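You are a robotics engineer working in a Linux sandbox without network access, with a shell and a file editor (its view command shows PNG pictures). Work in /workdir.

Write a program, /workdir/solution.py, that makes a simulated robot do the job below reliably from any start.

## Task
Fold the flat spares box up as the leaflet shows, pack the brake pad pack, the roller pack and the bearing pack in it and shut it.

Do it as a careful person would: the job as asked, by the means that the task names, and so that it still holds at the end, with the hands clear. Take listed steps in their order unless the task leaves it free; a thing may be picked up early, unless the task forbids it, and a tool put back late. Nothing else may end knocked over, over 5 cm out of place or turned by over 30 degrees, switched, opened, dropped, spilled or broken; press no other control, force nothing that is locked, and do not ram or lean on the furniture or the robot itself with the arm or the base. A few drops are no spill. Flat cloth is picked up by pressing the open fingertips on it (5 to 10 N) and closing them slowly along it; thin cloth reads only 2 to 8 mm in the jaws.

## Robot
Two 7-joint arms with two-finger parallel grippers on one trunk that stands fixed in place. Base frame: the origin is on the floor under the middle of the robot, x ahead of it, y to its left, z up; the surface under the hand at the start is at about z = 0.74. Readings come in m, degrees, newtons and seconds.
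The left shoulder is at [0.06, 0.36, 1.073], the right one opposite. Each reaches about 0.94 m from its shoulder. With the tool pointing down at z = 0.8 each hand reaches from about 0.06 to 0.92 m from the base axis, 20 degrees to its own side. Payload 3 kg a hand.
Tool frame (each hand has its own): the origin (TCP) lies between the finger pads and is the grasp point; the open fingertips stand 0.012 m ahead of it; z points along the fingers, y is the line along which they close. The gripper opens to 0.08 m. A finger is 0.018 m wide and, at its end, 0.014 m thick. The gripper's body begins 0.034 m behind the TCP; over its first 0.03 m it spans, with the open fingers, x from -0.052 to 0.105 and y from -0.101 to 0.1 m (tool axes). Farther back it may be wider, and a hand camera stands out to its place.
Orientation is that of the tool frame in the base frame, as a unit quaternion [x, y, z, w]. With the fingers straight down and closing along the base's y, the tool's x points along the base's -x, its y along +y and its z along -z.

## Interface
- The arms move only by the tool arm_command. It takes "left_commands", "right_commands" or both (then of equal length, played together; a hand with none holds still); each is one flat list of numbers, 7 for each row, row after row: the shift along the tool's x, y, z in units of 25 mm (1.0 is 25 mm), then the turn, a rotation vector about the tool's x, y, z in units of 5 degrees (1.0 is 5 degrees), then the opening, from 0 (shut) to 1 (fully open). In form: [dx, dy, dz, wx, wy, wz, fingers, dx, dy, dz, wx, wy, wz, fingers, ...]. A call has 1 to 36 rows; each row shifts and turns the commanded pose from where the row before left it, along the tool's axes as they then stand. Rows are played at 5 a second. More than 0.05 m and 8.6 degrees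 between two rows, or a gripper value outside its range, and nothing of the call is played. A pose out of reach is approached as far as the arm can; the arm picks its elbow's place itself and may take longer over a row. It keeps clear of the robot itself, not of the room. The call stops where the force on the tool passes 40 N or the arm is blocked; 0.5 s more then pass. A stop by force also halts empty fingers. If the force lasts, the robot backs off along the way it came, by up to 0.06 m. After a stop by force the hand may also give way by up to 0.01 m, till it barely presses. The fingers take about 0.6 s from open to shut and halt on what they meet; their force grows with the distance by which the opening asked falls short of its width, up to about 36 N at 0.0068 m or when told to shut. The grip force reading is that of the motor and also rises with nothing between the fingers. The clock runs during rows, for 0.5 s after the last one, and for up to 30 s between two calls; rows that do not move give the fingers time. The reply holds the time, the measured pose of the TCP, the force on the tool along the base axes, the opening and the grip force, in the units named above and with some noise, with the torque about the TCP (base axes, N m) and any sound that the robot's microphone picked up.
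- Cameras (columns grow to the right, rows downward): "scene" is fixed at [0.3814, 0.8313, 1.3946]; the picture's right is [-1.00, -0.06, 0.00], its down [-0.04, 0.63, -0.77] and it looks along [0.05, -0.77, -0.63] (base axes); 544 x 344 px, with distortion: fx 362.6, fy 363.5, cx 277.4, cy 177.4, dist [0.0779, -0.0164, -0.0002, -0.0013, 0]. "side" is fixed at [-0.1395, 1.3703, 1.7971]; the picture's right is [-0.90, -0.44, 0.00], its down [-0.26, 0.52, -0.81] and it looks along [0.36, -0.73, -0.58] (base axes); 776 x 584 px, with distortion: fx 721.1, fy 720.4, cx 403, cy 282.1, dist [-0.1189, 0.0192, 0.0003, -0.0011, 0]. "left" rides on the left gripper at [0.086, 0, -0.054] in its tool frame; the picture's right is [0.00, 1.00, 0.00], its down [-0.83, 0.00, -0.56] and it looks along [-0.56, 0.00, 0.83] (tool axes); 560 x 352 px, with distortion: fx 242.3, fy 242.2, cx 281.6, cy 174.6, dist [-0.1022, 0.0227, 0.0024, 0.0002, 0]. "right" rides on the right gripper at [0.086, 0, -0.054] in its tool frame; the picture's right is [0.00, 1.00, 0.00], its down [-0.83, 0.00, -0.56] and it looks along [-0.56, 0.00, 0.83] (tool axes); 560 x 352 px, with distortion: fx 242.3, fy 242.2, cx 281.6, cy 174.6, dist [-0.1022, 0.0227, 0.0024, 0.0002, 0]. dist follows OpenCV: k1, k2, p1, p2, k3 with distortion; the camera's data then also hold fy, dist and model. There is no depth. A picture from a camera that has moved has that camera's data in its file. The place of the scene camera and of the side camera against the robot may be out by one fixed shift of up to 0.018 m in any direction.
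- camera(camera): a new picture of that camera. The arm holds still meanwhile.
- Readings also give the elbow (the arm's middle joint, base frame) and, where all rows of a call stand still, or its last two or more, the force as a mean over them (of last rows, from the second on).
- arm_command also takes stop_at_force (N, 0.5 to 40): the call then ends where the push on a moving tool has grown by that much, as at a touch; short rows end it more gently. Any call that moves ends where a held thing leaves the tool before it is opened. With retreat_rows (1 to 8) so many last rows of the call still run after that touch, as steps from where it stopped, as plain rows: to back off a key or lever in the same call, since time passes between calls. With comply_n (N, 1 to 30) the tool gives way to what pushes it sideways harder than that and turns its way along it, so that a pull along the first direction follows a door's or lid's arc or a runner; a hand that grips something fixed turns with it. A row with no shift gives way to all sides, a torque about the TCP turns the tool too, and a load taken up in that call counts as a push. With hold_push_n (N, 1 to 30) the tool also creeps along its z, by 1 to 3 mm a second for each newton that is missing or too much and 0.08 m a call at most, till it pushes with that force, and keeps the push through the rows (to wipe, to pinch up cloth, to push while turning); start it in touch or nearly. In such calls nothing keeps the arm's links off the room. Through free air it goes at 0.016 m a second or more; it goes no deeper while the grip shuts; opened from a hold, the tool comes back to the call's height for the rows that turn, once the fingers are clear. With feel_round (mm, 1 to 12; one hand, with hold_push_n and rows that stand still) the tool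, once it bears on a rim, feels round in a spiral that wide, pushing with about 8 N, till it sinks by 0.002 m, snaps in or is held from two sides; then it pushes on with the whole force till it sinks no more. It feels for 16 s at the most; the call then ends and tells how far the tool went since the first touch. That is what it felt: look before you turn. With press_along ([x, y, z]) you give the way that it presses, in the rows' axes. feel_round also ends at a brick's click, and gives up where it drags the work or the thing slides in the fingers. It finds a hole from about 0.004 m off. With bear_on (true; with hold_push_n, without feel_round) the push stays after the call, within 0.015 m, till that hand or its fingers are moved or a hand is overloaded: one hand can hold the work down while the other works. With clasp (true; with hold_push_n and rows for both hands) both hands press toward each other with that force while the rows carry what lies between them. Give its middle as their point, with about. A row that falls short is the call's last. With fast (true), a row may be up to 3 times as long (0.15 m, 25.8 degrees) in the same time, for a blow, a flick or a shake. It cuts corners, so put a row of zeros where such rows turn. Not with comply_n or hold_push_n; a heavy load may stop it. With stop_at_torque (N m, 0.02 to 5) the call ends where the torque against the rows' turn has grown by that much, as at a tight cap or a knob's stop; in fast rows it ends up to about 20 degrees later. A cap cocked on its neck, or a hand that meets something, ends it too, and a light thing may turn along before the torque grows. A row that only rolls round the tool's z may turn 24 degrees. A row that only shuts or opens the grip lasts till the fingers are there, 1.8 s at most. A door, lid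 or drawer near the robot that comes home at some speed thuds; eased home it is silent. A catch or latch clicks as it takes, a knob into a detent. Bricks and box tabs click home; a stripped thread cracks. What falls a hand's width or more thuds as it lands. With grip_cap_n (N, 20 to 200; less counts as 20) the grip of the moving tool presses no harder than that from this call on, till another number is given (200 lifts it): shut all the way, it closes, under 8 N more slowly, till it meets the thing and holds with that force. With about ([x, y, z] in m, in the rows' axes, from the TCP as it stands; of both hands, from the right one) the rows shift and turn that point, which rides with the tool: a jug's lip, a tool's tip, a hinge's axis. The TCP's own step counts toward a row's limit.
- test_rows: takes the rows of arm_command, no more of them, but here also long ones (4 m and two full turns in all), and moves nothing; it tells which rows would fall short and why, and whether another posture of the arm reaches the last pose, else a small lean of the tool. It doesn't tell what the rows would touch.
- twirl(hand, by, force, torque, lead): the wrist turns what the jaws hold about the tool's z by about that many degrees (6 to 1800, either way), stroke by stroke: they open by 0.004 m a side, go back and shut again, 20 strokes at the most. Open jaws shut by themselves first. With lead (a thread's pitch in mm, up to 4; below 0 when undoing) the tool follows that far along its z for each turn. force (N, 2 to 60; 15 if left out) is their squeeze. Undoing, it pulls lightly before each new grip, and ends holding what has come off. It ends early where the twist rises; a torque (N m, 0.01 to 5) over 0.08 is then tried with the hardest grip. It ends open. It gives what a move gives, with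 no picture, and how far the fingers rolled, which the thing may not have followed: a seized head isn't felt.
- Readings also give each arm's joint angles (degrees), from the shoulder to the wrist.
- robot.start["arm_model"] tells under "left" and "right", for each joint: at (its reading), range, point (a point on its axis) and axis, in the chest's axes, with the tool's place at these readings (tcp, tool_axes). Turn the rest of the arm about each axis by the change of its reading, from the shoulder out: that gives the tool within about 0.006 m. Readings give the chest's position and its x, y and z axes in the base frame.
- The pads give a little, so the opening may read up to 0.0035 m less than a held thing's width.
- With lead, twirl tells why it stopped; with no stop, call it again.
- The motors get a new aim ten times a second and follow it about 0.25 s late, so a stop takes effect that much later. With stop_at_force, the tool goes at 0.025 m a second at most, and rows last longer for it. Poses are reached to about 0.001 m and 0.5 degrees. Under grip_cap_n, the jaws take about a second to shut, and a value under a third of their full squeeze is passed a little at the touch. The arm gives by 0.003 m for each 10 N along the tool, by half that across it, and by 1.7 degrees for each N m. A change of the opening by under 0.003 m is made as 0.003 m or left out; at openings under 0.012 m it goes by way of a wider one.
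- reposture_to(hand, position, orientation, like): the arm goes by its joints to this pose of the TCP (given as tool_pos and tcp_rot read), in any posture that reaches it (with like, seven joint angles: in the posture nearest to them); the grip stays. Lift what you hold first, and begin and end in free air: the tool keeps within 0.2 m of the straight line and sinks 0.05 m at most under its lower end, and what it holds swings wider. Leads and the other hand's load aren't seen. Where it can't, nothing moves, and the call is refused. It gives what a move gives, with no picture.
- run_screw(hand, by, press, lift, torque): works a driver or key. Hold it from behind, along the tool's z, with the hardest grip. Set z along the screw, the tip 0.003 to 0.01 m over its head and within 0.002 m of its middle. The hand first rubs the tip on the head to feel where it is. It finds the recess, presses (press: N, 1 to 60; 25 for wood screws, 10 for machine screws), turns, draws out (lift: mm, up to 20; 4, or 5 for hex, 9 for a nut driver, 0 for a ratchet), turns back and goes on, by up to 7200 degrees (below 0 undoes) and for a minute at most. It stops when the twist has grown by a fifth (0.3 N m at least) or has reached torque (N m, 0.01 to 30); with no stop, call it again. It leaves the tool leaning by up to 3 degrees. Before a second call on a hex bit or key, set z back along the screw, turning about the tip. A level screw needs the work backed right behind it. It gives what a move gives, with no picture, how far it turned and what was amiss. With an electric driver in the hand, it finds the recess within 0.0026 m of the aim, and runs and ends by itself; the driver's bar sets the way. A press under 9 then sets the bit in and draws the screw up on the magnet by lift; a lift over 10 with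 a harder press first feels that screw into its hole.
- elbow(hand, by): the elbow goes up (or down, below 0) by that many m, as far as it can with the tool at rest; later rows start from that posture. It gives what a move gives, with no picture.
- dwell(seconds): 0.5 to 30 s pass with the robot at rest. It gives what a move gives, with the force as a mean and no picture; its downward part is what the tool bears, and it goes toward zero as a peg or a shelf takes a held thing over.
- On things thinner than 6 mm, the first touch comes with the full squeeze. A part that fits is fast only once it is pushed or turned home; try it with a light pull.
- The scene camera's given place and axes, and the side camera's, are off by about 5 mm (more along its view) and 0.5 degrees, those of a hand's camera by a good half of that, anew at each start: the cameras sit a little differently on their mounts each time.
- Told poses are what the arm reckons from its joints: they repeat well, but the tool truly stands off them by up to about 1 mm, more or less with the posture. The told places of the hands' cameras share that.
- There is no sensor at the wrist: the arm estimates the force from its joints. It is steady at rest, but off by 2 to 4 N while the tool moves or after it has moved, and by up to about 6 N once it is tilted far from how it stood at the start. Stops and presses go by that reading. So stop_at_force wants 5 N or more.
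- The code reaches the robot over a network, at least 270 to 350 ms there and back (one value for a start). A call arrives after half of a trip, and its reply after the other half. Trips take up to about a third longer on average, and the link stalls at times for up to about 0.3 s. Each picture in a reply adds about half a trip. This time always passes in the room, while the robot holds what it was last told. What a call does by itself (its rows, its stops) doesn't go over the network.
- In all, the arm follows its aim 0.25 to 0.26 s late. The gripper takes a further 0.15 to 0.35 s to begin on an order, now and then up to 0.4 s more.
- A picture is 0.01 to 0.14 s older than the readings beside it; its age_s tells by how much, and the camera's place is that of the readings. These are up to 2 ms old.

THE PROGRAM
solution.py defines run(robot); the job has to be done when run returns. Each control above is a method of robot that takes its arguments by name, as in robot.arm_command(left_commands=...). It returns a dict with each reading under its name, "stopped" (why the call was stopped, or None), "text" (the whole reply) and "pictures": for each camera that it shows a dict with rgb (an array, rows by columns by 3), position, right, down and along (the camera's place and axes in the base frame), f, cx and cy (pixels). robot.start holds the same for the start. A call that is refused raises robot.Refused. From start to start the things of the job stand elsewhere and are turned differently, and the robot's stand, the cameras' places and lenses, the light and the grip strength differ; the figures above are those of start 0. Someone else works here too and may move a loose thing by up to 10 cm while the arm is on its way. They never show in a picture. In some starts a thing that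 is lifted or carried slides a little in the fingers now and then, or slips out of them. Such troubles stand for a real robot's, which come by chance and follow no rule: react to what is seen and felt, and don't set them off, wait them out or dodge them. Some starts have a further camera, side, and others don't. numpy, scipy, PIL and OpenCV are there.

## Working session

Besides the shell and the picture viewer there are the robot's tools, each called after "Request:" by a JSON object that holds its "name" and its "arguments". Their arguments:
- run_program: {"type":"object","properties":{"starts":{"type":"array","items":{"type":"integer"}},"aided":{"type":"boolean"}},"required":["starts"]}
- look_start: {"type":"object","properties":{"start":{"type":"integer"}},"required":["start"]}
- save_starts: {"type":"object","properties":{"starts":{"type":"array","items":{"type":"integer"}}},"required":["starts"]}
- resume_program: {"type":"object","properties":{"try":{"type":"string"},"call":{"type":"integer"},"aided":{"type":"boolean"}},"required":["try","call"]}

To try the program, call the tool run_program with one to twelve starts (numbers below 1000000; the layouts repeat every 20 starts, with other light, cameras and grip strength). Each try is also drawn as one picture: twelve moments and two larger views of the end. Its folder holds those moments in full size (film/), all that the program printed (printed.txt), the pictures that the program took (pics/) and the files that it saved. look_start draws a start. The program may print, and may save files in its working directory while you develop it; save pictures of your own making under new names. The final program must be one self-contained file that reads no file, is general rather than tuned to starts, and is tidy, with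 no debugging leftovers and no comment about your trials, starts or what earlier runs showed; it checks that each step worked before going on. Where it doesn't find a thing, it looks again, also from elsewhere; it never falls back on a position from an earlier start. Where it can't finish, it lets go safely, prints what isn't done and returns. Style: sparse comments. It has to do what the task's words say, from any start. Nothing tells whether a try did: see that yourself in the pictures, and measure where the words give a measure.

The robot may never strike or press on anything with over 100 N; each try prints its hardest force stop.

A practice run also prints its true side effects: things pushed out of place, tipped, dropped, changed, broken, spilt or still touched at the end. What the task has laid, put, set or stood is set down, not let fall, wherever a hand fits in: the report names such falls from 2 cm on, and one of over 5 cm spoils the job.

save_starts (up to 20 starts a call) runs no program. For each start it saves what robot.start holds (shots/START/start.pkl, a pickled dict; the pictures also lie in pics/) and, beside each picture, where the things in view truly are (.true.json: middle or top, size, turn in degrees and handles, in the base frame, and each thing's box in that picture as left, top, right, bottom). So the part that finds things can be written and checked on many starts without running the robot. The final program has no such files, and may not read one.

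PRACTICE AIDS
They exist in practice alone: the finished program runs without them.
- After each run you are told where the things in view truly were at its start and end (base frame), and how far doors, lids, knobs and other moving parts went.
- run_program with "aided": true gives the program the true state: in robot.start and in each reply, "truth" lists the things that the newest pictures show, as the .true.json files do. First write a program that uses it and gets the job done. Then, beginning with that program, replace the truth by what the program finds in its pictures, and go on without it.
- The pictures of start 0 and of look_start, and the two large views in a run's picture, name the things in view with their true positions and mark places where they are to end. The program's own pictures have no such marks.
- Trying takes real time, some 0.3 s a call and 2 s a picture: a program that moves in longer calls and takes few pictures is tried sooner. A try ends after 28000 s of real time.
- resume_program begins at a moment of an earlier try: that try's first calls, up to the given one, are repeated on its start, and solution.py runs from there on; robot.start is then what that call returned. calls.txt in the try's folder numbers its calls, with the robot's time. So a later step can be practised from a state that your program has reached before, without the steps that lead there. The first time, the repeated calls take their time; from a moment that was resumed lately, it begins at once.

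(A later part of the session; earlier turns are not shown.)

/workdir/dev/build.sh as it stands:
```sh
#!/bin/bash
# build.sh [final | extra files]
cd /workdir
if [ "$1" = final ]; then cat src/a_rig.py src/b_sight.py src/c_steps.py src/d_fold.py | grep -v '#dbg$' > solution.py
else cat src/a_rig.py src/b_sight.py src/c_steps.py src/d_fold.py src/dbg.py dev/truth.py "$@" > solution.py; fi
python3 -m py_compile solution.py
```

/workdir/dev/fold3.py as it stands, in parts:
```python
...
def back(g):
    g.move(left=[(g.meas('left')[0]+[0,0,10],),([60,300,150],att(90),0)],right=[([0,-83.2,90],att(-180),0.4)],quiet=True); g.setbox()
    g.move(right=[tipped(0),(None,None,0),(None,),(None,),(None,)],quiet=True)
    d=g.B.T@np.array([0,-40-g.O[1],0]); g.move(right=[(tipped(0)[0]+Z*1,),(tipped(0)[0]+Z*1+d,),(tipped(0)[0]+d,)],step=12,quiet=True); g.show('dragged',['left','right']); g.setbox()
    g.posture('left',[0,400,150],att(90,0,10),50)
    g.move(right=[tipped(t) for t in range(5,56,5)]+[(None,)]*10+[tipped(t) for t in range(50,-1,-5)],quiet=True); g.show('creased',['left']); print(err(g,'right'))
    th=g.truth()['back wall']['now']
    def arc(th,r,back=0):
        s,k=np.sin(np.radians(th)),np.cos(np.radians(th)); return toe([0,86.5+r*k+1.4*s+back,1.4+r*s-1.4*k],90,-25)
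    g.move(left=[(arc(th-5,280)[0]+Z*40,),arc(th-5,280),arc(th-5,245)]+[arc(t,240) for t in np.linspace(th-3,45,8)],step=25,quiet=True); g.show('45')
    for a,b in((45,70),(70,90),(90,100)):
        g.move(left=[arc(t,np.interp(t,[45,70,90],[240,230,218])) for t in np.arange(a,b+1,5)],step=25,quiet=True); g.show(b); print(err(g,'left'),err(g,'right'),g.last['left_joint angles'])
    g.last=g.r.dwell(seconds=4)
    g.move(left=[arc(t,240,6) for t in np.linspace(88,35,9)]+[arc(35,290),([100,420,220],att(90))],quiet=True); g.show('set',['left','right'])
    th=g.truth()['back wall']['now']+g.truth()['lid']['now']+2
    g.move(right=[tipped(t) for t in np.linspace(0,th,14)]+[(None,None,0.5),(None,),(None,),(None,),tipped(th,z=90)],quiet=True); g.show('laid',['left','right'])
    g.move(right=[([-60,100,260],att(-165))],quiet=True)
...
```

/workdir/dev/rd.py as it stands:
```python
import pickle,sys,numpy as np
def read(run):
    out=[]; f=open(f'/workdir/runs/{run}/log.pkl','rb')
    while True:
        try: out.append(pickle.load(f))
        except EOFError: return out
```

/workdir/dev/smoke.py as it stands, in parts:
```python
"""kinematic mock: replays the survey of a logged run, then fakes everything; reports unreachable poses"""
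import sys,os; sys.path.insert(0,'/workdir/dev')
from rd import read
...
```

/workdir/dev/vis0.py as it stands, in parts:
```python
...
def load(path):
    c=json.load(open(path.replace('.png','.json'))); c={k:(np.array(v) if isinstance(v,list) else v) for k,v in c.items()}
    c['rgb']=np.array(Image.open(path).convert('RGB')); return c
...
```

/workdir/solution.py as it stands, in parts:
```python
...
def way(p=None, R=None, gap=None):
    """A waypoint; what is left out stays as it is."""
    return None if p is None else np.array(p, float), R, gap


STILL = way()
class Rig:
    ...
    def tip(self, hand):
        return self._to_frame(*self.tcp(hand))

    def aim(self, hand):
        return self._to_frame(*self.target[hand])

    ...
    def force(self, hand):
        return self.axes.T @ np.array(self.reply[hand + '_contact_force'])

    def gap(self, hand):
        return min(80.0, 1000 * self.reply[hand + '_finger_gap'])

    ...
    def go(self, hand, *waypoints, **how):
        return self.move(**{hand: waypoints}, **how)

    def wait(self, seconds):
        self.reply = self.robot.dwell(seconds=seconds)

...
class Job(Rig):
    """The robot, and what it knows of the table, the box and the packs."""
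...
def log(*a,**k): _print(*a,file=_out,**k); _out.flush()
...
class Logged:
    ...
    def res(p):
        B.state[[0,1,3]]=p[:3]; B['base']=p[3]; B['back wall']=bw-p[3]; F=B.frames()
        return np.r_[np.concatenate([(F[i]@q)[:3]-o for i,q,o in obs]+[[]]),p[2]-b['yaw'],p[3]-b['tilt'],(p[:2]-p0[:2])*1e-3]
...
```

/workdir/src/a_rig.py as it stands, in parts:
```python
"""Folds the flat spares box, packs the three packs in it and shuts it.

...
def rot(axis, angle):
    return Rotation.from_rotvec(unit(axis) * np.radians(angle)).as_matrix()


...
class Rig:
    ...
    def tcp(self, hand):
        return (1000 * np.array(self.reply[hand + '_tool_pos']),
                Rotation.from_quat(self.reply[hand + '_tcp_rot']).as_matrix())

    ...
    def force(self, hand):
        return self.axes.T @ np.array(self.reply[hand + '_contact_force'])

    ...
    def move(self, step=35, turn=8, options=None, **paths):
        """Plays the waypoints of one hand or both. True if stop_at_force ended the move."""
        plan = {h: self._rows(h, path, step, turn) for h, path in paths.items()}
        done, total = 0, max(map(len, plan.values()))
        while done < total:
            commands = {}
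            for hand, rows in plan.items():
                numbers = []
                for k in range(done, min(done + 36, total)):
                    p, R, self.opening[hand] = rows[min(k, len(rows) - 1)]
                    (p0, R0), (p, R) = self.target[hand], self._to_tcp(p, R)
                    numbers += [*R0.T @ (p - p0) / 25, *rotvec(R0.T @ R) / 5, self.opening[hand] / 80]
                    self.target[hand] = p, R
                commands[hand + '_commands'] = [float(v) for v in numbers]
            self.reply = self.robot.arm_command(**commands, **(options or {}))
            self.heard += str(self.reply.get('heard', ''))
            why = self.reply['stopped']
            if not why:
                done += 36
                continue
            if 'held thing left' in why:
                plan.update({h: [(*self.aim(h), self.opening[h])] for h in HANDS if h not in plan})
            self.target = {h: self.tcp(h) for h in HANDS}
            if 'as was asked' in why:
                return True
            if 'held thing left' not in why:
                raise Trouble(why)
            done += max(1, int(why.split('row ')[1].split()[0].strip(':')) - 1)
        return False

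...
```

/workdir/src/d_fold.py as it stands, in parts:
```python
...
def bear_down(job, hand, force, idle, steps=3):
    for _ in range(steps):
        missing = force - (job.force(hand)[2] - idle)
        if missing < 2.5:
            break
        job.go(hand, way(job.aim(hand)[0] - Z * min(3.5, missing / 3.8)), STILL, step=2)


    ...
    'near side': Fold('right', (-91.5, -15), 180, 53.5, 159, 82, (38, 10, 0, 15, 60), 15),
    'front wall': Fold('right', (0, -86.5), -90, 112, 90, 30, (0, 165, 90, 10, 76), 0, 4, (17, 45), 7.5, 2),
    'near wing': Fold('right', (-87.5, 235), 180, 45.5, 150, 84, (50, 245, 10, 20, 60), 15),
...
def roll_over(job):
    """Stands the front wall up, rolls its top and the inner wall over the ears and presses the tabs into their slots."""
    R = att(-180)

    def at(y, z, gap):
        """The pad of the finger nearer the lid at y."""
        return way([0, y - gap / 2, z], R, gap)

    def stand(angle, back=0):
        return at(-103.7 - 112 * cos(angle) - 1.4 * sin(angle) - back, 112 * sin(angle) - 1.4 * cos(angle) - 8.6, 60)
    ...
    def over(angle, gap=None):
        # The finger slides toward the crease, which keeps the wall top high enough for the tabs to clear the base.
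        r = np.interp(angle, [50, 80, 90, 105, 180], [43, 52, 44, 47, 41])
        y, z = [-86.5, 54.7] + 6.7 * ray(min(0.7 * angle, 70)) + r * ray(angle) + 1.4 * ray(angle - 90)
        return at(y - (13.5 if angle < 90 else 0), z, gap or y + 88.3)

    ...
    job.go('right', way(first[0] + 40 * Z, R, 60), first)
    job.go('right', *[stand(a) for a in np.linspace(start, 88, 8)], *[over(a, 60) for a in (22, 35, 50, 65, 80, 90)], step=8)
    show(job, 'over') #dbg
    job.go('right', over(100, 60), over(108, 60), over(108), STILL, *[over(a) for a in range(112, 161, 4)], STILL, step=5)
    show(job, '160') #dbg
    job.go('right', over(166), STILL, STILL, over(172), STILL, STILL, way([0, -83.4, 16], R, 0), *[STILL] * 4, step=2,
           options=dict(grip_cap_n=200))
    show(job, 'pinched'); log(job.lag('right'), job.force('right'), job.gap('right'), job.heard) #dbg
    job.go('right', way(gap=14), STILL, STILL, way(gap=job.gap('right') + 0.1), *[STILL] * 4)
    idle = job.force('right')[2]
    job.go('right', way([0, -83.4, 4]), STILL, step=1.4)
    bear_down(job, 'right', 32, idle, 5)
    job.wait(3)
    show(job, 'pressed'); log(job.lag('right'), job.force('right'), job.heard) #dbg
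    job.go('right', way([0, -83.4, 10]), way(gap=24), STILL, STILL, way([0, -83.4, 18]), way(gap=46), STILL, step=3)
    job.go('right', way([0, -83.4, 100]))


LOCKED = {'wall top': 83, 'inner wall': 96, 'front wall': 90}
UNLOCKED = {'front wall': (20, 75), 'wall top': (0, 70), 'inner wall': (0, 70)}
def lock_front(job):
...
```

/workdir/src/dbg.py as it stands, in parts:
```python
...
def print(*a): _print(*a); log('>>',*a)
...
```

```bash
cd /workdir; cat > /tmp/g.py <<'E'
import sys; sys.path.insert(0,'/workdir/dev')
from rd import read
exec(open('/workdir/src/a_rig.py').read())
np.set_printoptions(precision=1,suppress=True,linewidth=200)
L=read(sys.argv[1]); a,b=int(sys.argv[2]),int(sys.argv[3]); h=sys.argv[4]
T={}
for i,(n,kw,o) in enumerate(L):
    T.update({t['name'].replace('flat spares box ',''):t for t in o.get('truth',[])})
    if 'left_joint angles' in o and a<=i<=b:
        bx=T['flat spares box']; O=np.array([*bx['centre'][:2],.74])*1000; A=rot(Z,bx['yaw'])
        R=Rotation.from_quat(o[h+'_tcp_rot']).as_matrix(); p=A.T@(1000*np.array(o[h+'_tool_pos'])+12*R[:,2]-O)
        c=kw.get(h+'_commands',[0])
        print(i,n[:6],o['t'],p,'F',A.T@np.array(o[h+'_contact_force']),f"cmd {80*c[-1]:.1f} gap {1000*o[h+'_finger_gap']:.1f} gf {o[h+'_grip_force']}",*['%s %.0f'%(k[0]+k.split()[-1][0],T[k]['now']) for k in('front wall','wall top','inner wall') if k in T],o.get('heard',''),{k:v for k,v in kw.items() if 'commands' not in k})
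E
python3 /tmp/g.py 070_start12 226 238 right; echo; python3 /tmp/g.py 059_start2 0 100 right | tail -14; echo;  python3 /tmp/g.py 060_start2 0 100 right; cat runs/058_start2/printed.txt | tail -12 | cut -c1-170;  cat runs/057_start2/printed.txt | tail -12 | cut -c1-170
```

```text
226 arm_co 490.9 [  1.5 -67.   60.5] F [-0.6 -4.7  4.9] cmd 60.0 gap 59.6 gf 0.0 fw 91 wt 58 iw 30  {}
227 arm_co 496.5 [  1.8 -75.9  18.3] F [0.7 0.4 6.8] cmd 24.0 gap 25.2 gf 2.6 fw 89 wt 55 iw 102  {}
228 arm_co 500.1 [  1.5 -83.7  15.8] F [1.8 1.6 2.9] cmd 0.0 gap 8.8 gf 20.7 fw 90 wt 59 iw 120  {'grip_cap_n': 200}
229 arm_co 503.1 [  1.5 -82.9  15.6] F [0.4 2.2 1.9] cmd 8.9 gap 10.5 gf 3.3 fw 90 wt 57 iw 120  {}
230 arm_co 505.9 [  1.5 -82.9  12.1] F [-3.8 -4.1 25.3] cmd 8.9 gap 10.9 gf 4.1 fw 90 wt 70 iw 108  {}
231 arm_co 507.3 [  1.5 -82.9  12. ] F [-4.7 -5.7 29.9] cmd 8.9 gap 10.9 gf 4.6 fw 90 wt 70 iw 108  {}
232 arm_co 508.6 [  1.5 -82.9  12. ] F [-5.5 -6.1 32.6] cmd 8.9 gap 10.9 gf 4.7 fw 90 wt 70 iw 108  {}
233 dwell 512.4 [  1.7 -82.8  12. ] F [-5.  -6.1 32.4] cmd 0.0 gap 10.9 gf 4.3 fw 90 wt 70 iw 108  {'seconds': 3}
234 arm_co 516.9 [  0.1 -83.7  17.4] F [3.4 1.4 1. ] cmd 46.0 gap 46.8 gf 0.3 fw 88 wt 55 iw 100  {}
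235 arm_co 518.3 [  0.2 -84.9  99.4] F [ 1.3 -0.1  0.1] cmd 46.0 gap 46.4 gf 0.0 fw 52 wt 40 iw 70  {}
236 arm_co 520.4 [  0.3 -86.  123.8] F [ 0.6 -2.3  0.9] cmd 46.0 gap 46.4 gf 0.1 fw 52 wt 40 iw 70  {}
237 arm_co 523.8 [   0.6 -151.5  128.8] F [ 0.2 -1.1  1.8] cmd 46.0 gap 46.4 gf 0.1 fw 52 wt 40 iw 70  {}

0 start 348.1 [  0.8 -83.7  15.6] F [ 2.3  2.7 -0.5] cmd 0.0 gap 8.8 gf 22.6 fw 90 wt 59 iw 121  {}
3 arm_co 352.3 [  0.7 -83.7  15.5] F [ 2.2  5.5 -2.1] cmd 9.0 gap 9.6 gf 3.0 fw 90 wt 58 iw 121  {}
4 arm_co 356.3 [  0.6 -83.5  15.1] F [ 3.2  2.  -0.8] cmd 8.6 gap 9.6 gf 3.5 fw 90 wt 59 iw 120  {}
5 arm_co 359.4 [  0.6 -83.5  15.1] F [ 3.4  0.3 -0.5] cmd 8.2 gap 9.4 gf 5.9 fw 90 wt 59 iw 120  {}
6 arm_co 362.4 [  0.6 -83.5  15.4] F [ 1.3  0.7 -1.4] cmd 7.8 gap 9.4 gf 6.2 fw 90 wt 58 iw 120  {}
7 arm_co 365.2 [  0.6 -83.5  15.5] F [ 1.3  0.8 -1. ] cmd 8.4 gap 9.4 gf 6.1 fw 90 wt 59 iw 120  {}
8 arm_co 366.8 [  0.4 -83.8  14.6] F [-0.3  1.   3.1] cmd 8.4 gap 9.1 gf 5.9 fw 90 wt 60 iw 120  {}
9 arm_co 368.2 [  0.6 -83.8  13.8] F [-1.6  0.2  5.8] cmd 8.4 gap 9.1 gf 5.4 fw 90 wt 60 iw 119  {}
10 arm_co 369.8 [  1.2 -83.5  12.5] F [-2.4 -0.5 10.6] cmd 8.4 gap 9.1 gf 5.4 fw 90 wt 61 iw 119  {}
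11 arm_co 371.5 [  1.3 -83.6  12.2] F [-1.9 -1.4 18. ] cmd 8.4 gap 9.1 gf 5.9 fw 90 wt 63 iw 117  {}
12 arm_co 373.1 [  1.6 -83.9  11.7] F [-3.2 -2.6 23. ] cmd 8.4 gap 9.1 gf 6.1 fw 90 wt 67 iw 113  {}
13 arm_co 375.7 [  1.9 -83.7  12.7] F [0.3 1.  2. ] cmd 24.0 gap 24.4 gf 0.7 fw 89 wt 62 iw 108  {}
14 arm_co 378.3 [  0.5 -84.   99.8] F [ 1.9 -1.1 -0.6] cmd 46.0 gap 45.5 gf 0.0 fw 52 wt 37 iw 72  {}

0 start 348.1 [  0.8 -83.7  15.6] F [ 2.3  2.7 -0.5] cmd 0.0 gap 8.8 gf 22.6 fw 90 wt 59 iw 121  {}
3 arm_co 352.3 [  0.7 -83.7  15.5] F [ 2.2  5.5 -2.1] cmd 9.0 gap 9.6 gf 2.8 fw 90 wt 58 iw 121  {}
4 arm_co 355.3 [  1.1 -83.7  12.4] F [-2.1 -0.7 17.4] cmd 9.0 gap 9.6 gf 2.7 fw 90 wt 62 iw 117  {}
5 arm_co 356.9 [  1.2 -83.6  11.2] F [-2.9 -1.4 22.3] cmd 9.0 gap 10.1 gf 4.6 fw 90 wt 73 iw 106  {}
6 arm_co 358.3 [  1.3 -83.5  10.5] F [-3.4 -1.5 25.3] cmd 9.0 gap 10.4 gf 5.1 fw 90 wt 80 iw 99 click, click {}
7 arm_co 359.7 [  1.4 -83.5  10.4] F [-4.2 -2.5 28.5] cmd 9.0 gap 10.4 gf 5.0 fw 90 wt 80 iw 99  {}
8 arm_co 361.2 [  1.4 -83.5  10.3] F [-5.8 -3.6 33.7] cmd 9.0 gap 10.4 gf 5.6 fw 90 wt 82 iw 98  {}
9 dwell 365.0 [  1.6 -83.4  10. ] F [-4.9 -3.  32.9] cmd 0.0 gap 10.4 gf 5.4 fw 90 wt 84 iw 95  {'seconds': 3}
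10 arm_co 367.2 [  1.4 -84.   10.2] F [1.6 3.8 2.9] cmd 9.0 gap 9.6 gf 2.4 fw 90 wt 84 iw 96  {}
11 arm_co 369.6 [  1.2 -84.1  10.5] F [ 0.7  0.1 -1.9] cmd 24.0 gap 23.4 gf 0.0 fw 90 wt 83 iw 96  {}
12 arm_co 372.2 [  1.  -85.5 100.1] F [ 1.   0.6 -0.2] cmd 46.0 gap 45.5 gf 0.1 fw 90 wt 83 iw 96  {}
150 fw 90 wt 55 iw 92 sides 86 86 ears 92 92 [1.  0.7 2.3] [ 1.  -3.   5.8] gap 31.5 3.6 
160 fw 89 wt 55 iw 105 sides 87 87 ears 90 90 [0.3 0.2 1.1] [1.3 2.9 1.2] gap 23.4 0.4 
166 fw 89 wt 56 iw 110 sides 87 87 ears 90 90 [0.4 0.4 1. ] [2.4 2.9 3.4] gap 18.7 1.4 
172 fw 90 wt 56 iw 116 sides 87 88 ears 90 90 [ 0.  -0.1  0.2] [ 1.4  2.8 -0.7] gap 16.1 1.2 
shut fw 90 wt 59 iw 121 sides 87 88 ears 90 90 [ 0.   0.9 -0.6] [ 2.3  2.7 -0.5] gap 8.8 22.9 
light fw 90 wt 57 iw 121 sides 87 88 ears 90 90 [ 0.   1.4 -0.2] [ 0.4  6.5 -2. ] gap 10.1 4.5 
palm11 fw 90 wt 59 iw 119 sides 87 88 ears 90 90 [0.4 0.6 2.2] [ 1.2 -1.2  2.9] gap 9.9 3.4 
palm8 fw 90 wt 59 iw 119 sides 87 88 ears 90 90 [0.3 0.8 4.6] [-0.7 -3.9 10.7] gap 9.9 3.7 
palm5 fw 90 wt 62 iw 116 sides 87 88 ears 90 90 [0.5 1.  7.3] [-3.4 -5.4 18.4] gap 10.1 3.7 
palm2 fw 90 wt 69 iw 109 sides 87 88 ears 90 90 [0.8 0.9 9.7] [-1.6 -5.3 22.2] gap 10.4 5.0 
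open fw 89 wt 61 iw 108 sides 87 88 ears 90 90 [ 0.4  1.1 10.8] [0.7 1.1 0.4] gap 24.2 1.0 
up fw 52 wt 37 iw 70 sides 87 88 ears 86 86 [-0.3 -0.1 -0.7] [ 2.2 -1.8 -1.1] gap 46.0 0.1 
108 fw 90 wt 55 iw 52 sides 85 84 ears 95 95 [1.1 0.6 1.2] [ 2.6 -1.3  2.4] gap 53.3 1.7 
120 fw 91 wt 56 iw 62 sides 85 85 ears 94 94 [0.9 0.6 2. ] [-0.1 -2.1  3.5] gap 48.9 0.1 
135 fw 91 wt 54 iw 78 sides 86 86 ears 93 93 [1.  0.6 1.9] [ 1.9 -3.2  4.7] gap 41.1 1.4 
150 fw 90 wt 55 iw 92 sides 86 86 ears 92 92 [0.8 0.8 2.2] [ 1.  -3.   5.8] gap 31.5 3.0 
160 fw 89 wt 56 iw 105 sides 87 87 ears 90 90 [0.5 0.2 1.2] [1.8 2.7 1.1] gap 23.4 0.8 
166 fw 89 wt 56 iw 109 sides 87 87 ears 90 90 [0.3 0.8 0.8] [2.2 3.2 3. ] gap 19.8 1.4 
172 fw 90 wt 56 iw 116 sides 87 88 ears 90 90 [ 0.2  0.1 -0.3] [ 1.4  3.  -0.7] gap 16.1 1.8 
shut fw 90 wt 59 iw 121 sides 87 88 ears 90 90 [ 0.2  1.  -0.9] [ 2.8  3.3 -1.7] gap 8.8 23.1 
wait fw 90 wt 59 iw 120 sides 87 88 ears 90 90 [ 0.2  1.  -0.9] [ 2.7  3.4 -1.8] gap 8.8 23.0 
open fw 90 wt 53 iw 115 sides 87 88 ears 90 90 [-0.1  1.3 -0.6] [ 2.   1.6 -0.1] gap 24.2 1.0 
palm fw 90 wt 74 iw 96 sides 87 88 ears 90 90 [0.6 1.3 9.1] [-1.8  0.7 20.7] gap 23.9 0.1 
up fw 52 wt 38 iw 71 sides 87 88 ears 86 86 [-0.1 -0.9 -0.3] [ 1.3  0.1 -0.7] gap 46.3 0.0 
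```

```bash
cd /workdir; cat > dev/res.py <<'E'


def resumed(robot, path):
    g = Job(Logged(robot)); g.__dict__.update(pickle.load(open('/workdir/runs/' + path, 'rb'))); return g
def st(g, t):
    T = g.robot.T; n = lambda k: T[k]['now'] if k in T else -1
    log(t, 'fw %.1f wt %.1f iw %.1f' % tuple(n(k) for k in ('front wall', 'wall top', 'inner wall')), g.tip('right')[0], g.force('right'), 'gap %.1f' % g.gap('right'), g.reply['right_grip_force'], g.heard)
E
python3 - <<'E'
import pickle,base64,zlib,os
print(os.path.getsize('/workdir/runs/070_start12/job_220.pkl'))
E
grep -n "true_box" -A14 dev/truth.py | head -40; grep -l "/workdir/" runs/06*/solution.py | head
```

```text
712661
4:def true_box(T,now):
5-    """precise state from the rounded truth: T all known, now = fresh entries"""
6-    from scipy.optimize import least_squares
7-    b=T['flat spares box']; B=Box(b['centre'][0]*1000,b['centre'][1]*1000,b['yaw'])
8-    for n,t in T.items():
9-        if 'now' in t: B[TN.get(n,n)]=t['now']
10-    bw=B['back wall']; obs=[(NAMES.index(TN.get(n,n)),np.array([*TPIV[TN.get(n,n)],1.4,1]),np.array(t['pivot'])*1000-TABLE*Z) for n,t in now.items() if 'pivot' in t]
11-    if 'flat spares box' in now: obs.append((0,np.array([0,0,1.4,1]),np.array(b['centre'])*1000-TABLE*Z))
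12-    def res(p):
13-        B.state[[0,1,3]]=p[:3]; B['base']=p[3]; B['back wall']=bw-p[3]; F=B.frames()
14-        return np.r_[np.concatenate([(F[i]@q)[:3]-o for i,q,o in obs]+[[]]),p[2]-b['yaw'],p[3]-b['tilt'],(p[:2]-p0[:2])*1e-3]
15-    p0=np.r_[B.place(),b['tilt']]; r=least_squares(res,p0); B.res=res(r.x)
16-    return B
```

```bash
cd /workdir; cat > dev/mk.sh <<'E'
#!/bin/bash
# mk.sh RUN CALL body.py : debug build that starts from a saved job state
cd /workdir
python3 - "$1" "$2" <<'P'
import sys,base64,lzma
d=open(f'/workdir/runs/{sys.argv[1]}/job_{sys.argv[2]}.pkl','rb').read()
open('/tmp/state.py','w').write("\n\nimport base64,lzma\nSTATE=%r\n"%base64.b64encode(lzma.compress(d)).decode())
P
dev/build.sh /tmp/state.py dev/res.py "$3"; ls -la solution.py
E
chmod +x dev/mk.sh
sed -i "s#pickle.load(open('/workdir/runs/' + path, 'rb'))#pickle.loads(lzma.decompress(base64.b64decode(STATE)))#; s#def resumed(robot, path)#def resumed(robot)#" dev/res.py
python3 - <<'E'
s=open('/workdir/src/d_fold.py').read()
a=s.index("    job.go('right', way(gap=14), STILL, STILL, way(gap=job.gap('right') + 0.1)")
b=s.index("LOCKED = {")
s=s[:a]+'''    pinched, idle, job.heard = job.gap('right'), job.force('right')[2], ''
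    for short in (0.8, 1.6, 0, 2.4, -0.8):
        job.go('right', way(gap=13), STILL, way(gap=pinched - short), *[STILL] * 4)
        st(job, 'light') #dbg
        job.go('right', way([0, -83.4, min(5, job.aim('right')[0][2])]), STILL, step=1.4)
        st(job, 'five') #dbg
        bear_down(job, 'right', 32, idle, 5)
        st(job, 'borne') #dbg
        if job.heard.count('click') >= 2:
            break
    job.wait(3)
    st(job, 'waited') #dbg
    job.go('right', way([0, -83.4, 10]), way(gap=24), STILL, STILL, way([0, -83.4, 18]), way(gap=46), STILL, step=3)
    job.go('right', way([0, -83.4, 100]))


'''+s[b:]
open('/workdir/src/d_fold.py','w').write(s)
E
cat > /tmp/b.py <<'E'
def run(robot):
    g=resumed(robot); log(lock_front(g))
E
dev/mk.sh 070_start12 220 /tmp/b.py
```

```text
-rw-r--r-- 1 agent agent 147518 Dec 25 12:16 solution.py
```

Request:
{"name": "resume_program", "arguments": {"try": "070_start12", "call": 220, "aided": true}}

```text
start 12: the program ran to its end; ended at 529 s after 23 calls; force stops 2, the hardest at 40 N; side effects: none; picture: runs/071_start12/film.png
truly, at the start (base frame, m): flat spares box middle [0.414, 0.204, 0.741], turned 11.0 degrees; brake pad pack middle [0.306, -0.018, 0.75], turned -65.0 degrees; flat spares box inside top [0.414, 0.206, 0.743], turned 11.0 degrees; roller pack middle [0.348, -0.141, 0.75], turned 43.0 degrees; bearing pack middle [0.459, -0.095, 0.749], turned -122.0 degrees; leaflet middle [0.715, 0.253, 0.873], turned -92.0 degrees; flat spares box inner wall middle [0.447, 0.035, 0.741], turned to -0.0 degrees (shut 90.0, open 0.0); flat spares box right side middle [0.53, 0.227, 0.741], turned to 0.0 degrees (shut 90.0, open 0.0); flat spares box right back ear middle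 [0.508, 0.338, 0.741], turned to 0.0 degrees (shut 90.0, open 0.0); flat spares box wall top middle [0.442, 0.064, 0.741], turned to -0.0 degrees (shut 90.0, open 0.0); flat spares box right front ear middle [0.552, 0.117, 0.741], turned to -0.0 degrees (shut 90.0, open 0.0); flat spares box front wall middle [0.436, 0.093, 0.741], turned to -0.0 degrees (shut 90.0, open 0.0); flat spares box right lid wing middle [0.477, 0.446, 0.741], turned to 0.0 degrees (shut 90.0, open 0.0); flat spares box back wall middle [0.393, 0.316, 0.741], turned to -0.0 degrees (shut 90.0, open 0.0); flat spares box left front ear middle [0.32, 0.071, 0.741], turned to -0.0 degrees (shut 90.0, open 0.0); flat spares box lid middle [0.372, 0.422, 0.741], turned to 0.0 degrees (shut 90.0, open 0.0)
truly, at the end (base frame, m): flat spares box middle [0.416, 0.062, 0.742], turned 10.0 degrees; brake pad pack middle [0.383, -0.265, 0.75], turned -175.0 degrees; flat spares box inside top [0.416, 0.064, 0.743], turned 10.0 degrees; roller pack middle [0.503, -0.244, 0.75], turned 5.0 degrees; bearing pack middle [0.61, -0.192, 0.749], turned -174.0 degrees; flat spares box wall top middle [0.431, -0.02, 0.795], turned to 83.6 degrees (shut 90.0, open 0.0); flat spares box front wall middle [0.432, -0.023, 0.768], turned to 89.5 degrees (shut 90.0, open 0.0); flat spares box inner wall middle [0.43, -0.016, 0.769], turned to 95.5 degrees (shut 90.0, open 0.0); flat spares box back wall middle [0.396, 0.174, 0.742], turned to -0.5 degrees (shut 90.0, open 0.0); flat spares box left front ear middle [0.369, -0.031, 0.769], turned to 89.6 degrees (shut 90.0, open 0.0); flat spares box lid middle [0.376, 0.28, 0.741], turned to 0.4 degrees (shut 90.0, open 0.0); flat spares box right front ear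 middle [0.493, -0.009, 0.769], turned to 89.6 degrees (shut 90.0, open 0.0); flat spares box left back ear middle [0.34, 0.131, 0.769], turned to 92.8 degrees (shut 90.0, open 0.0); flat spares box right back ear middle [0.463, 0.154, 0.769], turned to 92.4 degrees (shut 90.0, open 0.0); flat spares box left lid wing middle [0.27, 0.264, 0.742], turned to 0.4 degrees (shut 90.0, open 0.0); flat spares box right lid wing middle [0.482, 0.303, 0.742], turned to 0.3 degrees (shut 90.0, open 0.0)
truly, parts that move: flat spares box inner wall turns from 90 (shut) to 0 (open) degrees: -0 at the start, -0.9 to 119.8 on the way, 95.5 at the end; flat spares box right side turns from 90 (shut) to 0 (open) degrees: 0 at the start, 0 to 156.5 on the way, 88.9 at the end; flat spares box right back ear turns from 90 (shut) to 0 (open) degrees: 0 at the start, -61.5 to 157.2 on the way, 92.4 at the end; flat spares box wall top turns from 90 (shut) to 0 (open) degrees: -0 at the start, -0.2 to 83.9 on the way, 83.6 at the end; flat spares box right front ear turns from 90 (shut) to 0 (open) degrees: -0 at the start, -64.2 to 137.8 on the way, 89.6 at the end; flat spares box front wall turns from 90 (shut) to 0 (open) degrees: -0 at the start, -0.1 to 91.1 on the way, 89.5 at the end; flat spares box right lid wing turns from 90 (shut) to 0 (open) degrees: 0 at the start, 0 to 0.3 on the way, 0.3 at the end; flat spares box back wall turns from 90 (shut) to 0 (open) degrees: -0 at the start, -0.7 to 6.8 on the way, -0.5 at the end
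```

```bash
cd /workdir; cat runs/071*/trace.txt
```

```text
  press left [-1.3 -0.5  5.8] [-1.5  0.5 22.1] -2.6
  ## over [0.3 0.4 1. ] 10.0 0 fw=91 iw=30 nbe=93 nfe=98 ns=84 fbe=92 ffe=98 wt=58
  ## 160 [0.3 0.4 1. ] 10.0 0 fw=90 iw=98 nbe=93 nfe=90 ns=87 fbe=92 ffe=90 fs=87 wt=60
  ## pinched [1.3 0.2 2. ] 10.0 0 fw=90 iw=120 nbe=93 nfe=90 ns=88 fbe=92 ffe=90 fs=87 wt=60
[0.3 0.6 0.1] [ 2.2 -0.2 -0.1] 8.8 
light fw 90.5 wt 59.6 iw 119.8 [  0.1 -82.9  16.1] [0.1 1.1 1.6] gap 9.0 9.7 
five fw 90.4 wt 61.4 iw 118.1 [  0.4 -83.   12.8] [-3.1 -4.8 23. ] gap 9.0 10.1 
borne fw 90.0 wt 70.2 iw 109.9 [  1.  -83.2  11.6] [-4.9 -6.9 30.5] gap 9.2 10.6 
light fw 90.0 wt 70.2 iw 109.8 [  1.2 -83.2  11.8] [ 0.  -1.   4.1] gap 9.2 5.7 
five fw 90.0 wt 70.2 iw 109.8 [  1.2 -83.2  11.8] [ 0.1 -1.   4.2] gap 9.2 5.4 
borne fw 89.6 wt 82.2 iw 97.6 [  0.9 -82.9  10.5] [-5.7 -7.5 35.9] gap 9.9 6.7 click, click
waited fw 89.6 wt 83.9 iw 96.0 [  1.  -82.8  10.3] [-5.5 -7.3 35.3] gap 9.9 6.8 click, click
LOOK c23 t528 [415.7  62.3  10.4] 95/118 err [-0.3  0.   0.1] ffe 90-8 nfe 90-7 fw 90+0 wt 84-0 iw 96+2
True
```

```bash
cd /workdir; sed -i "s/'%s %.0f'%(k\[0\]/'%s %.1f'%(k[0]/" /tmp/g.py; python3 /tmp/g.py 071_start12 6 22 right; python3 - <<'E'
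import sys; sys.path.insert(0,'/workdir/dev')
from rd import read
L=read('071_start12')
for i in range(9,19): print(i,L[i][2]['stopped'],L[i][2]['text'][:200].replace('\n',' '))
E
sed -i "s/'%s %.0f'/'%s %.1f'/" /tmp/g.py;  python3 /tmp/g.py 070_start12 229 232 right; python3 /tmp/g.py 060_start2 3 9 right;  python3 /tmp/g.py 059_start2 10 12 right
```

```text
6 arm_co 489.8 [ -0.  -67.   60.5] F [ 0.4 -3.6  4.5] cmd 60.0 gap 59.8 gf 0.1 fw 91.1 wt 58.0 iw 30.0  {}
7 arm_co 494.6 [  0.3 -76.3  18.4] F [ 0.6 -0.7  6.4] cmd 24.0 gap 24.8 gf 2.0 fw 89.5 wt 60.2 iw 98.2  {}
8 arm_co 497.2 [ -0.2 -80.   16. ] F [-0.1 -1.7  1.9] cmd 0.0 gap 15.8 gf 2.3 fw 89.6 wt 59.3 iw 111.2  {'grip_cap_n': 200}
9 arm_co 499.4 [ -0.5 -83.1  16.1] F [ 2.2 -0.2 -0.1] cmd 0.0 gap 8.8 gf 21.1 fw 90.5 wt 60.0 iw 119.5  {'grip_cap_n': 200}
10 arm_co 502.0 [ -0.7 -83.2  16.1] F [0.1 1.1 1.6] cmd 8.0 gap 9.0 gf 9.7 fw 90.5 wt 59.6 iw 119.8  {}
11 arm_co 504.6 [ -0.4 -83.2  12.8] F [-3.1 -4.8 23. ] cmd 8.0 gap 9.0 gf 10.1 fw 90.4 wt 61.4 iw 118.1  {}
12 arm_co 506.0 [ -0.2 -83.2  12.4] F [-4.3 -6.3 28.2] cmd 8.0 gap 9.2 gf 10.1 fw 90.2 wt 65.2 iw 114.6  {}
13 arm_co 507.2 [  0.2 -83.4  11.6] F [-4.9 -7.  30.5] cmd 8.0 gap 9.2 gf 10.6 fw 90.0 wt 70.2 iw 109.9  {}
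14 arm_co 510.3 [  0.4 -83.5  11.8] F [ 0.  -1.   4.1] cmd 7.2 gap 9.2 gf 5.7 fw 90.0 wt 70.2 iw 109.8  {}
15 arm_co 511.6 [  0.4 -83.5  11.8] F [ 0.1 -1.   4.2] cmd 7.2 gap 9.2 gf 5.4 fw 90.0 wt 70.2 iw 109.8  {}
16 arm_co 513.0 [  0.1 -83.2  10.5] F [-5.7 -7.5 35.9] cmd 7.2 gap 9.9 gf 6.7 fw 89.6 wt 82.2 iw 97.6 click, click {}
17 dwell 516.8 [  0.2 -83.1  10.3] F [-5.5 -7.4 35.3] cmd 0.0 gap 9.9 gf 6.8 fw 89.6 wt 83.9 iw 96.0  {'seconds': 3}
18 arm_co 520.8 [ -0.2 -83.6  18.2] F [-0.3 -1.  -0.7] cmd 46.0 gap 45.8 gf 0.1 fw 89.5 wt 83.6 iw 95.5  {}
19 arm_co 522.2 [ -1.1 -84.3  99.8] F [-1.   0.7 -0.3] cmd 46.0 gap 45.8 gf 0.0 fw 89.5 wt 83.6 iw 95.5  {}
20 arm_co 524.2 [ -0.7 -84.2 124.6] F [1.  0.5 1.7] cmd 46.0 gap 45.8 gf 0.1 fw 89.5 wt 83.6 iw 95.5  {}
21 arm_co 527.5 [   0.2 -150.1  129.3] F [0.6 1.1 0.3] cmd 46.0 gap 45.8 gf 0.1 fw 89.5 wt 83.6 iw 95.5  {}
9 None t: 499.4 left_tool_pos: [0.3841, 0.2261, 0.7561] left_tcp_rot: [0.636, 0.767, -0.055, 0.066] left_contact_force: [-6.3, -0.7, 23.0] left_mean force: [-6.41, -0.81, 23.13] left_torque: [-0.05, 0.38, 0.
10 None t: 502.0 left_tool_pos: [0.3841, 0.2261, 0.7561] left_tcp_rot: [0.636, 0.767, -0.055, 0.066] left_contact_force: [-6.1, -0.8, 23.2] left_mean force: [-6.25, -0.77, 23.1] left_torque: [-0.05, 0.41, 0.0
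11 None t: 504.6 left_tool_pos: [0.3841, 0.2262, 0.7561] left_tcp_rot: [0.636, 0.767, -0.055, 0.066] left_contact_force: [-5.2, -0.7, 22.5] left_torque: [-0.05, 0.41, 0.03] left_finger_gap: 0.076 left_grip_fo
12 None t: 506.0 left_tool_pos: [0.3842, 0.2262, 0.7561] left_tcp_rot: [0.636, 0.767, -0.055, 0.066] left_contact_force: [-4.8, -0.5, 22.3] left_torque: [-0.05, 0.42, 0.02] left_finger_gap: 0.076 left_grip_fo
13 None t: 507.2 left_tool_pos: [0.3842, 0.2262, 0.7561] left_tcp_rot: [0.636, 0.767, -0.055, 0.066] left_contact_force: [-4.6, -0.5, 22.1] left_torque: [-0.05, 0.42, 0.04] left_finger_gap: 0.076 left_grip_fo
14 None t: 510.3 left_tool_pos: [0.3843, 0.2262, 0.7561] left_tcp_rot: [0.636, 0.767, -0.055, 0.066] left_contact_force: [-5.4, -0.5, 23.0] left_mean force: [-5.36, -0.48, 23.04] left_torque: [-0.06, 0.41, 0.
15 None t: 511.6 left_tool_pos: [0.3843, 0.2263, 0.7561] left_tcp_rot: [0.636, 0.767, -0.055, 0.066] left_contact_force: [-5.3, -0.5, 23.1] left_mean force: [-5.35, -0.45, 23.05] left_torque: [-0.05, 0.42, 0.
16 None t: 513.0 left_tool_pos: [0.3843, 0.2263, 0.7561] left_tcp_rot: [0.636, 0.767, -0.055, 0.066] left_contact_force: [-3.8, -0.3, 22.1] left_torque: [-0.07, 0.42, 0.04] left_finger_gap: 0.076 left_grip_fo
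17 None t: 516.8 left_tool_pos: [0.3844, 0.2263, 0.7561] left_tcp_rot: [0.636, 0.767, -0.055, 0.066] left_contact_force: [-3.7, -0.2, 22.1] left_mean force: [-3.76, -0.28, 22.09] left_torque: [-0.07, 0.43, 0.
18 None t: 520.8 left_tool_pos: [0.3844, 0.2263, 0.7561] left_tcp_rot: [0.636, 0.767, -0.055, 0.066] left_contact_force: [-5.1, -0.2, 23.0] left_mean force: [-5.1, -0.25, 22.99] left_torque: [-0.05, 0.4, 0.04
229 arm_co 503.1 [  1.5 -82.9  15.6] F [0.4 2.2 1.9] cmd 8.9 gap 10.5 gf 3.3 fw 90.5 wt 56.8 iw 120.4  {}
230 arm_co 505.9 [  1.5 -82.9  12.1] F [-3.8 -4.1 25.3] cmd 8.9 gap 10.9 gf 4.1 fw 89.8 wt 69.6 iw 108.2  {}
231 arm_co 507.3 [  1.5 -82.9  12. ] F [-4.7 -5.7 29.9] cmd 8.9 gap 10.9 gf 4.6 fw 89.8 wt 69.6 iw 108.1  {}
232 arm_co 508.6 [  1.5 -82.9  12. ] F [-5.5 -6.1 32.6] cmd 8.9 gap 10.9 gf 4.7 fw 89.8 wt 69.7 iw 108.1  {}
3 arm_co 352.3 [  0.7 -83.7  15.5] F [ 2.2  5.5 -2.1] cmd 9.0 gap 9.6 gf 2.8 fw 90.5 wt 58.4 iw 120.7  {}
4 arm_co 355.3 [  1.1 -83.7  12.4] F [-2.1 -0.7 17.4] cmd 9.0 gap 9.6 gf 2.7 fw 90.3 wt 62.5 iw 116.6  {}
5 arm_co 356.9 [  1.2 -83.6  11.2] F [-2.9 -1.4 22.3] cmd 9.0 gap 10.1 gf 4.6 fw 89.8 wt 73.2 iw 105.9  {}
6 arm_co 358.3 [  1.3 -83.5  10.5] F [-3.4 -1.5 25.3] cmd 9.0 gap 10.4 gf 5.1 fw 89.6 wt 80.5 iw 98.7 click, click {}
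7 arm_co 359.7 [  1.4 -83.5  10.4] F [-4.2 -2.5 28.5] cmd 9.0 gap 10.4 gf 5.0 fw 89.6 wt 80.5 iw 98.6  {}
8 arm_co 361.2 [  1.4 -83.5  10.3] F [-5.8 -3.6 33.7] cmd 9.0 gap 10.4 gf 5.6 fw 89.5 wt 81.6 iw 97.6  {}
9 dwell 365.0 [  1.6 -83.4  10. ] F [-4.9 -3.  32.9] cmd 0.0 gap 10.4 gf 5.4 fw 89.5 wt 83.9 iw 95.3  {'seconds': 3}
10 arm_co 369.8 [  1.2 -83.5  12.5] F [-2.4 -0.5 10.6] cmd 8.4 gap 9.1 gf 5.4 fw 90.5 wt 60.7 iw 118.8  {}
11 arm_co 371.5 [  1.3 -83.6  12.2] F [-1.9 -1.4 18. ] cmd 8.4 gap 9.1 gf 5.9 fw 90.3 wt 63.1 iw 116.6  {}
12 arm_co 373.1 [  1.6 -83.9  11.7] F [-3.2 -2.6 23. ] cmd 8.4 gap 9.1 gf 6.1 fw 90.1 wt 66.7 iw 113.2  {}
```

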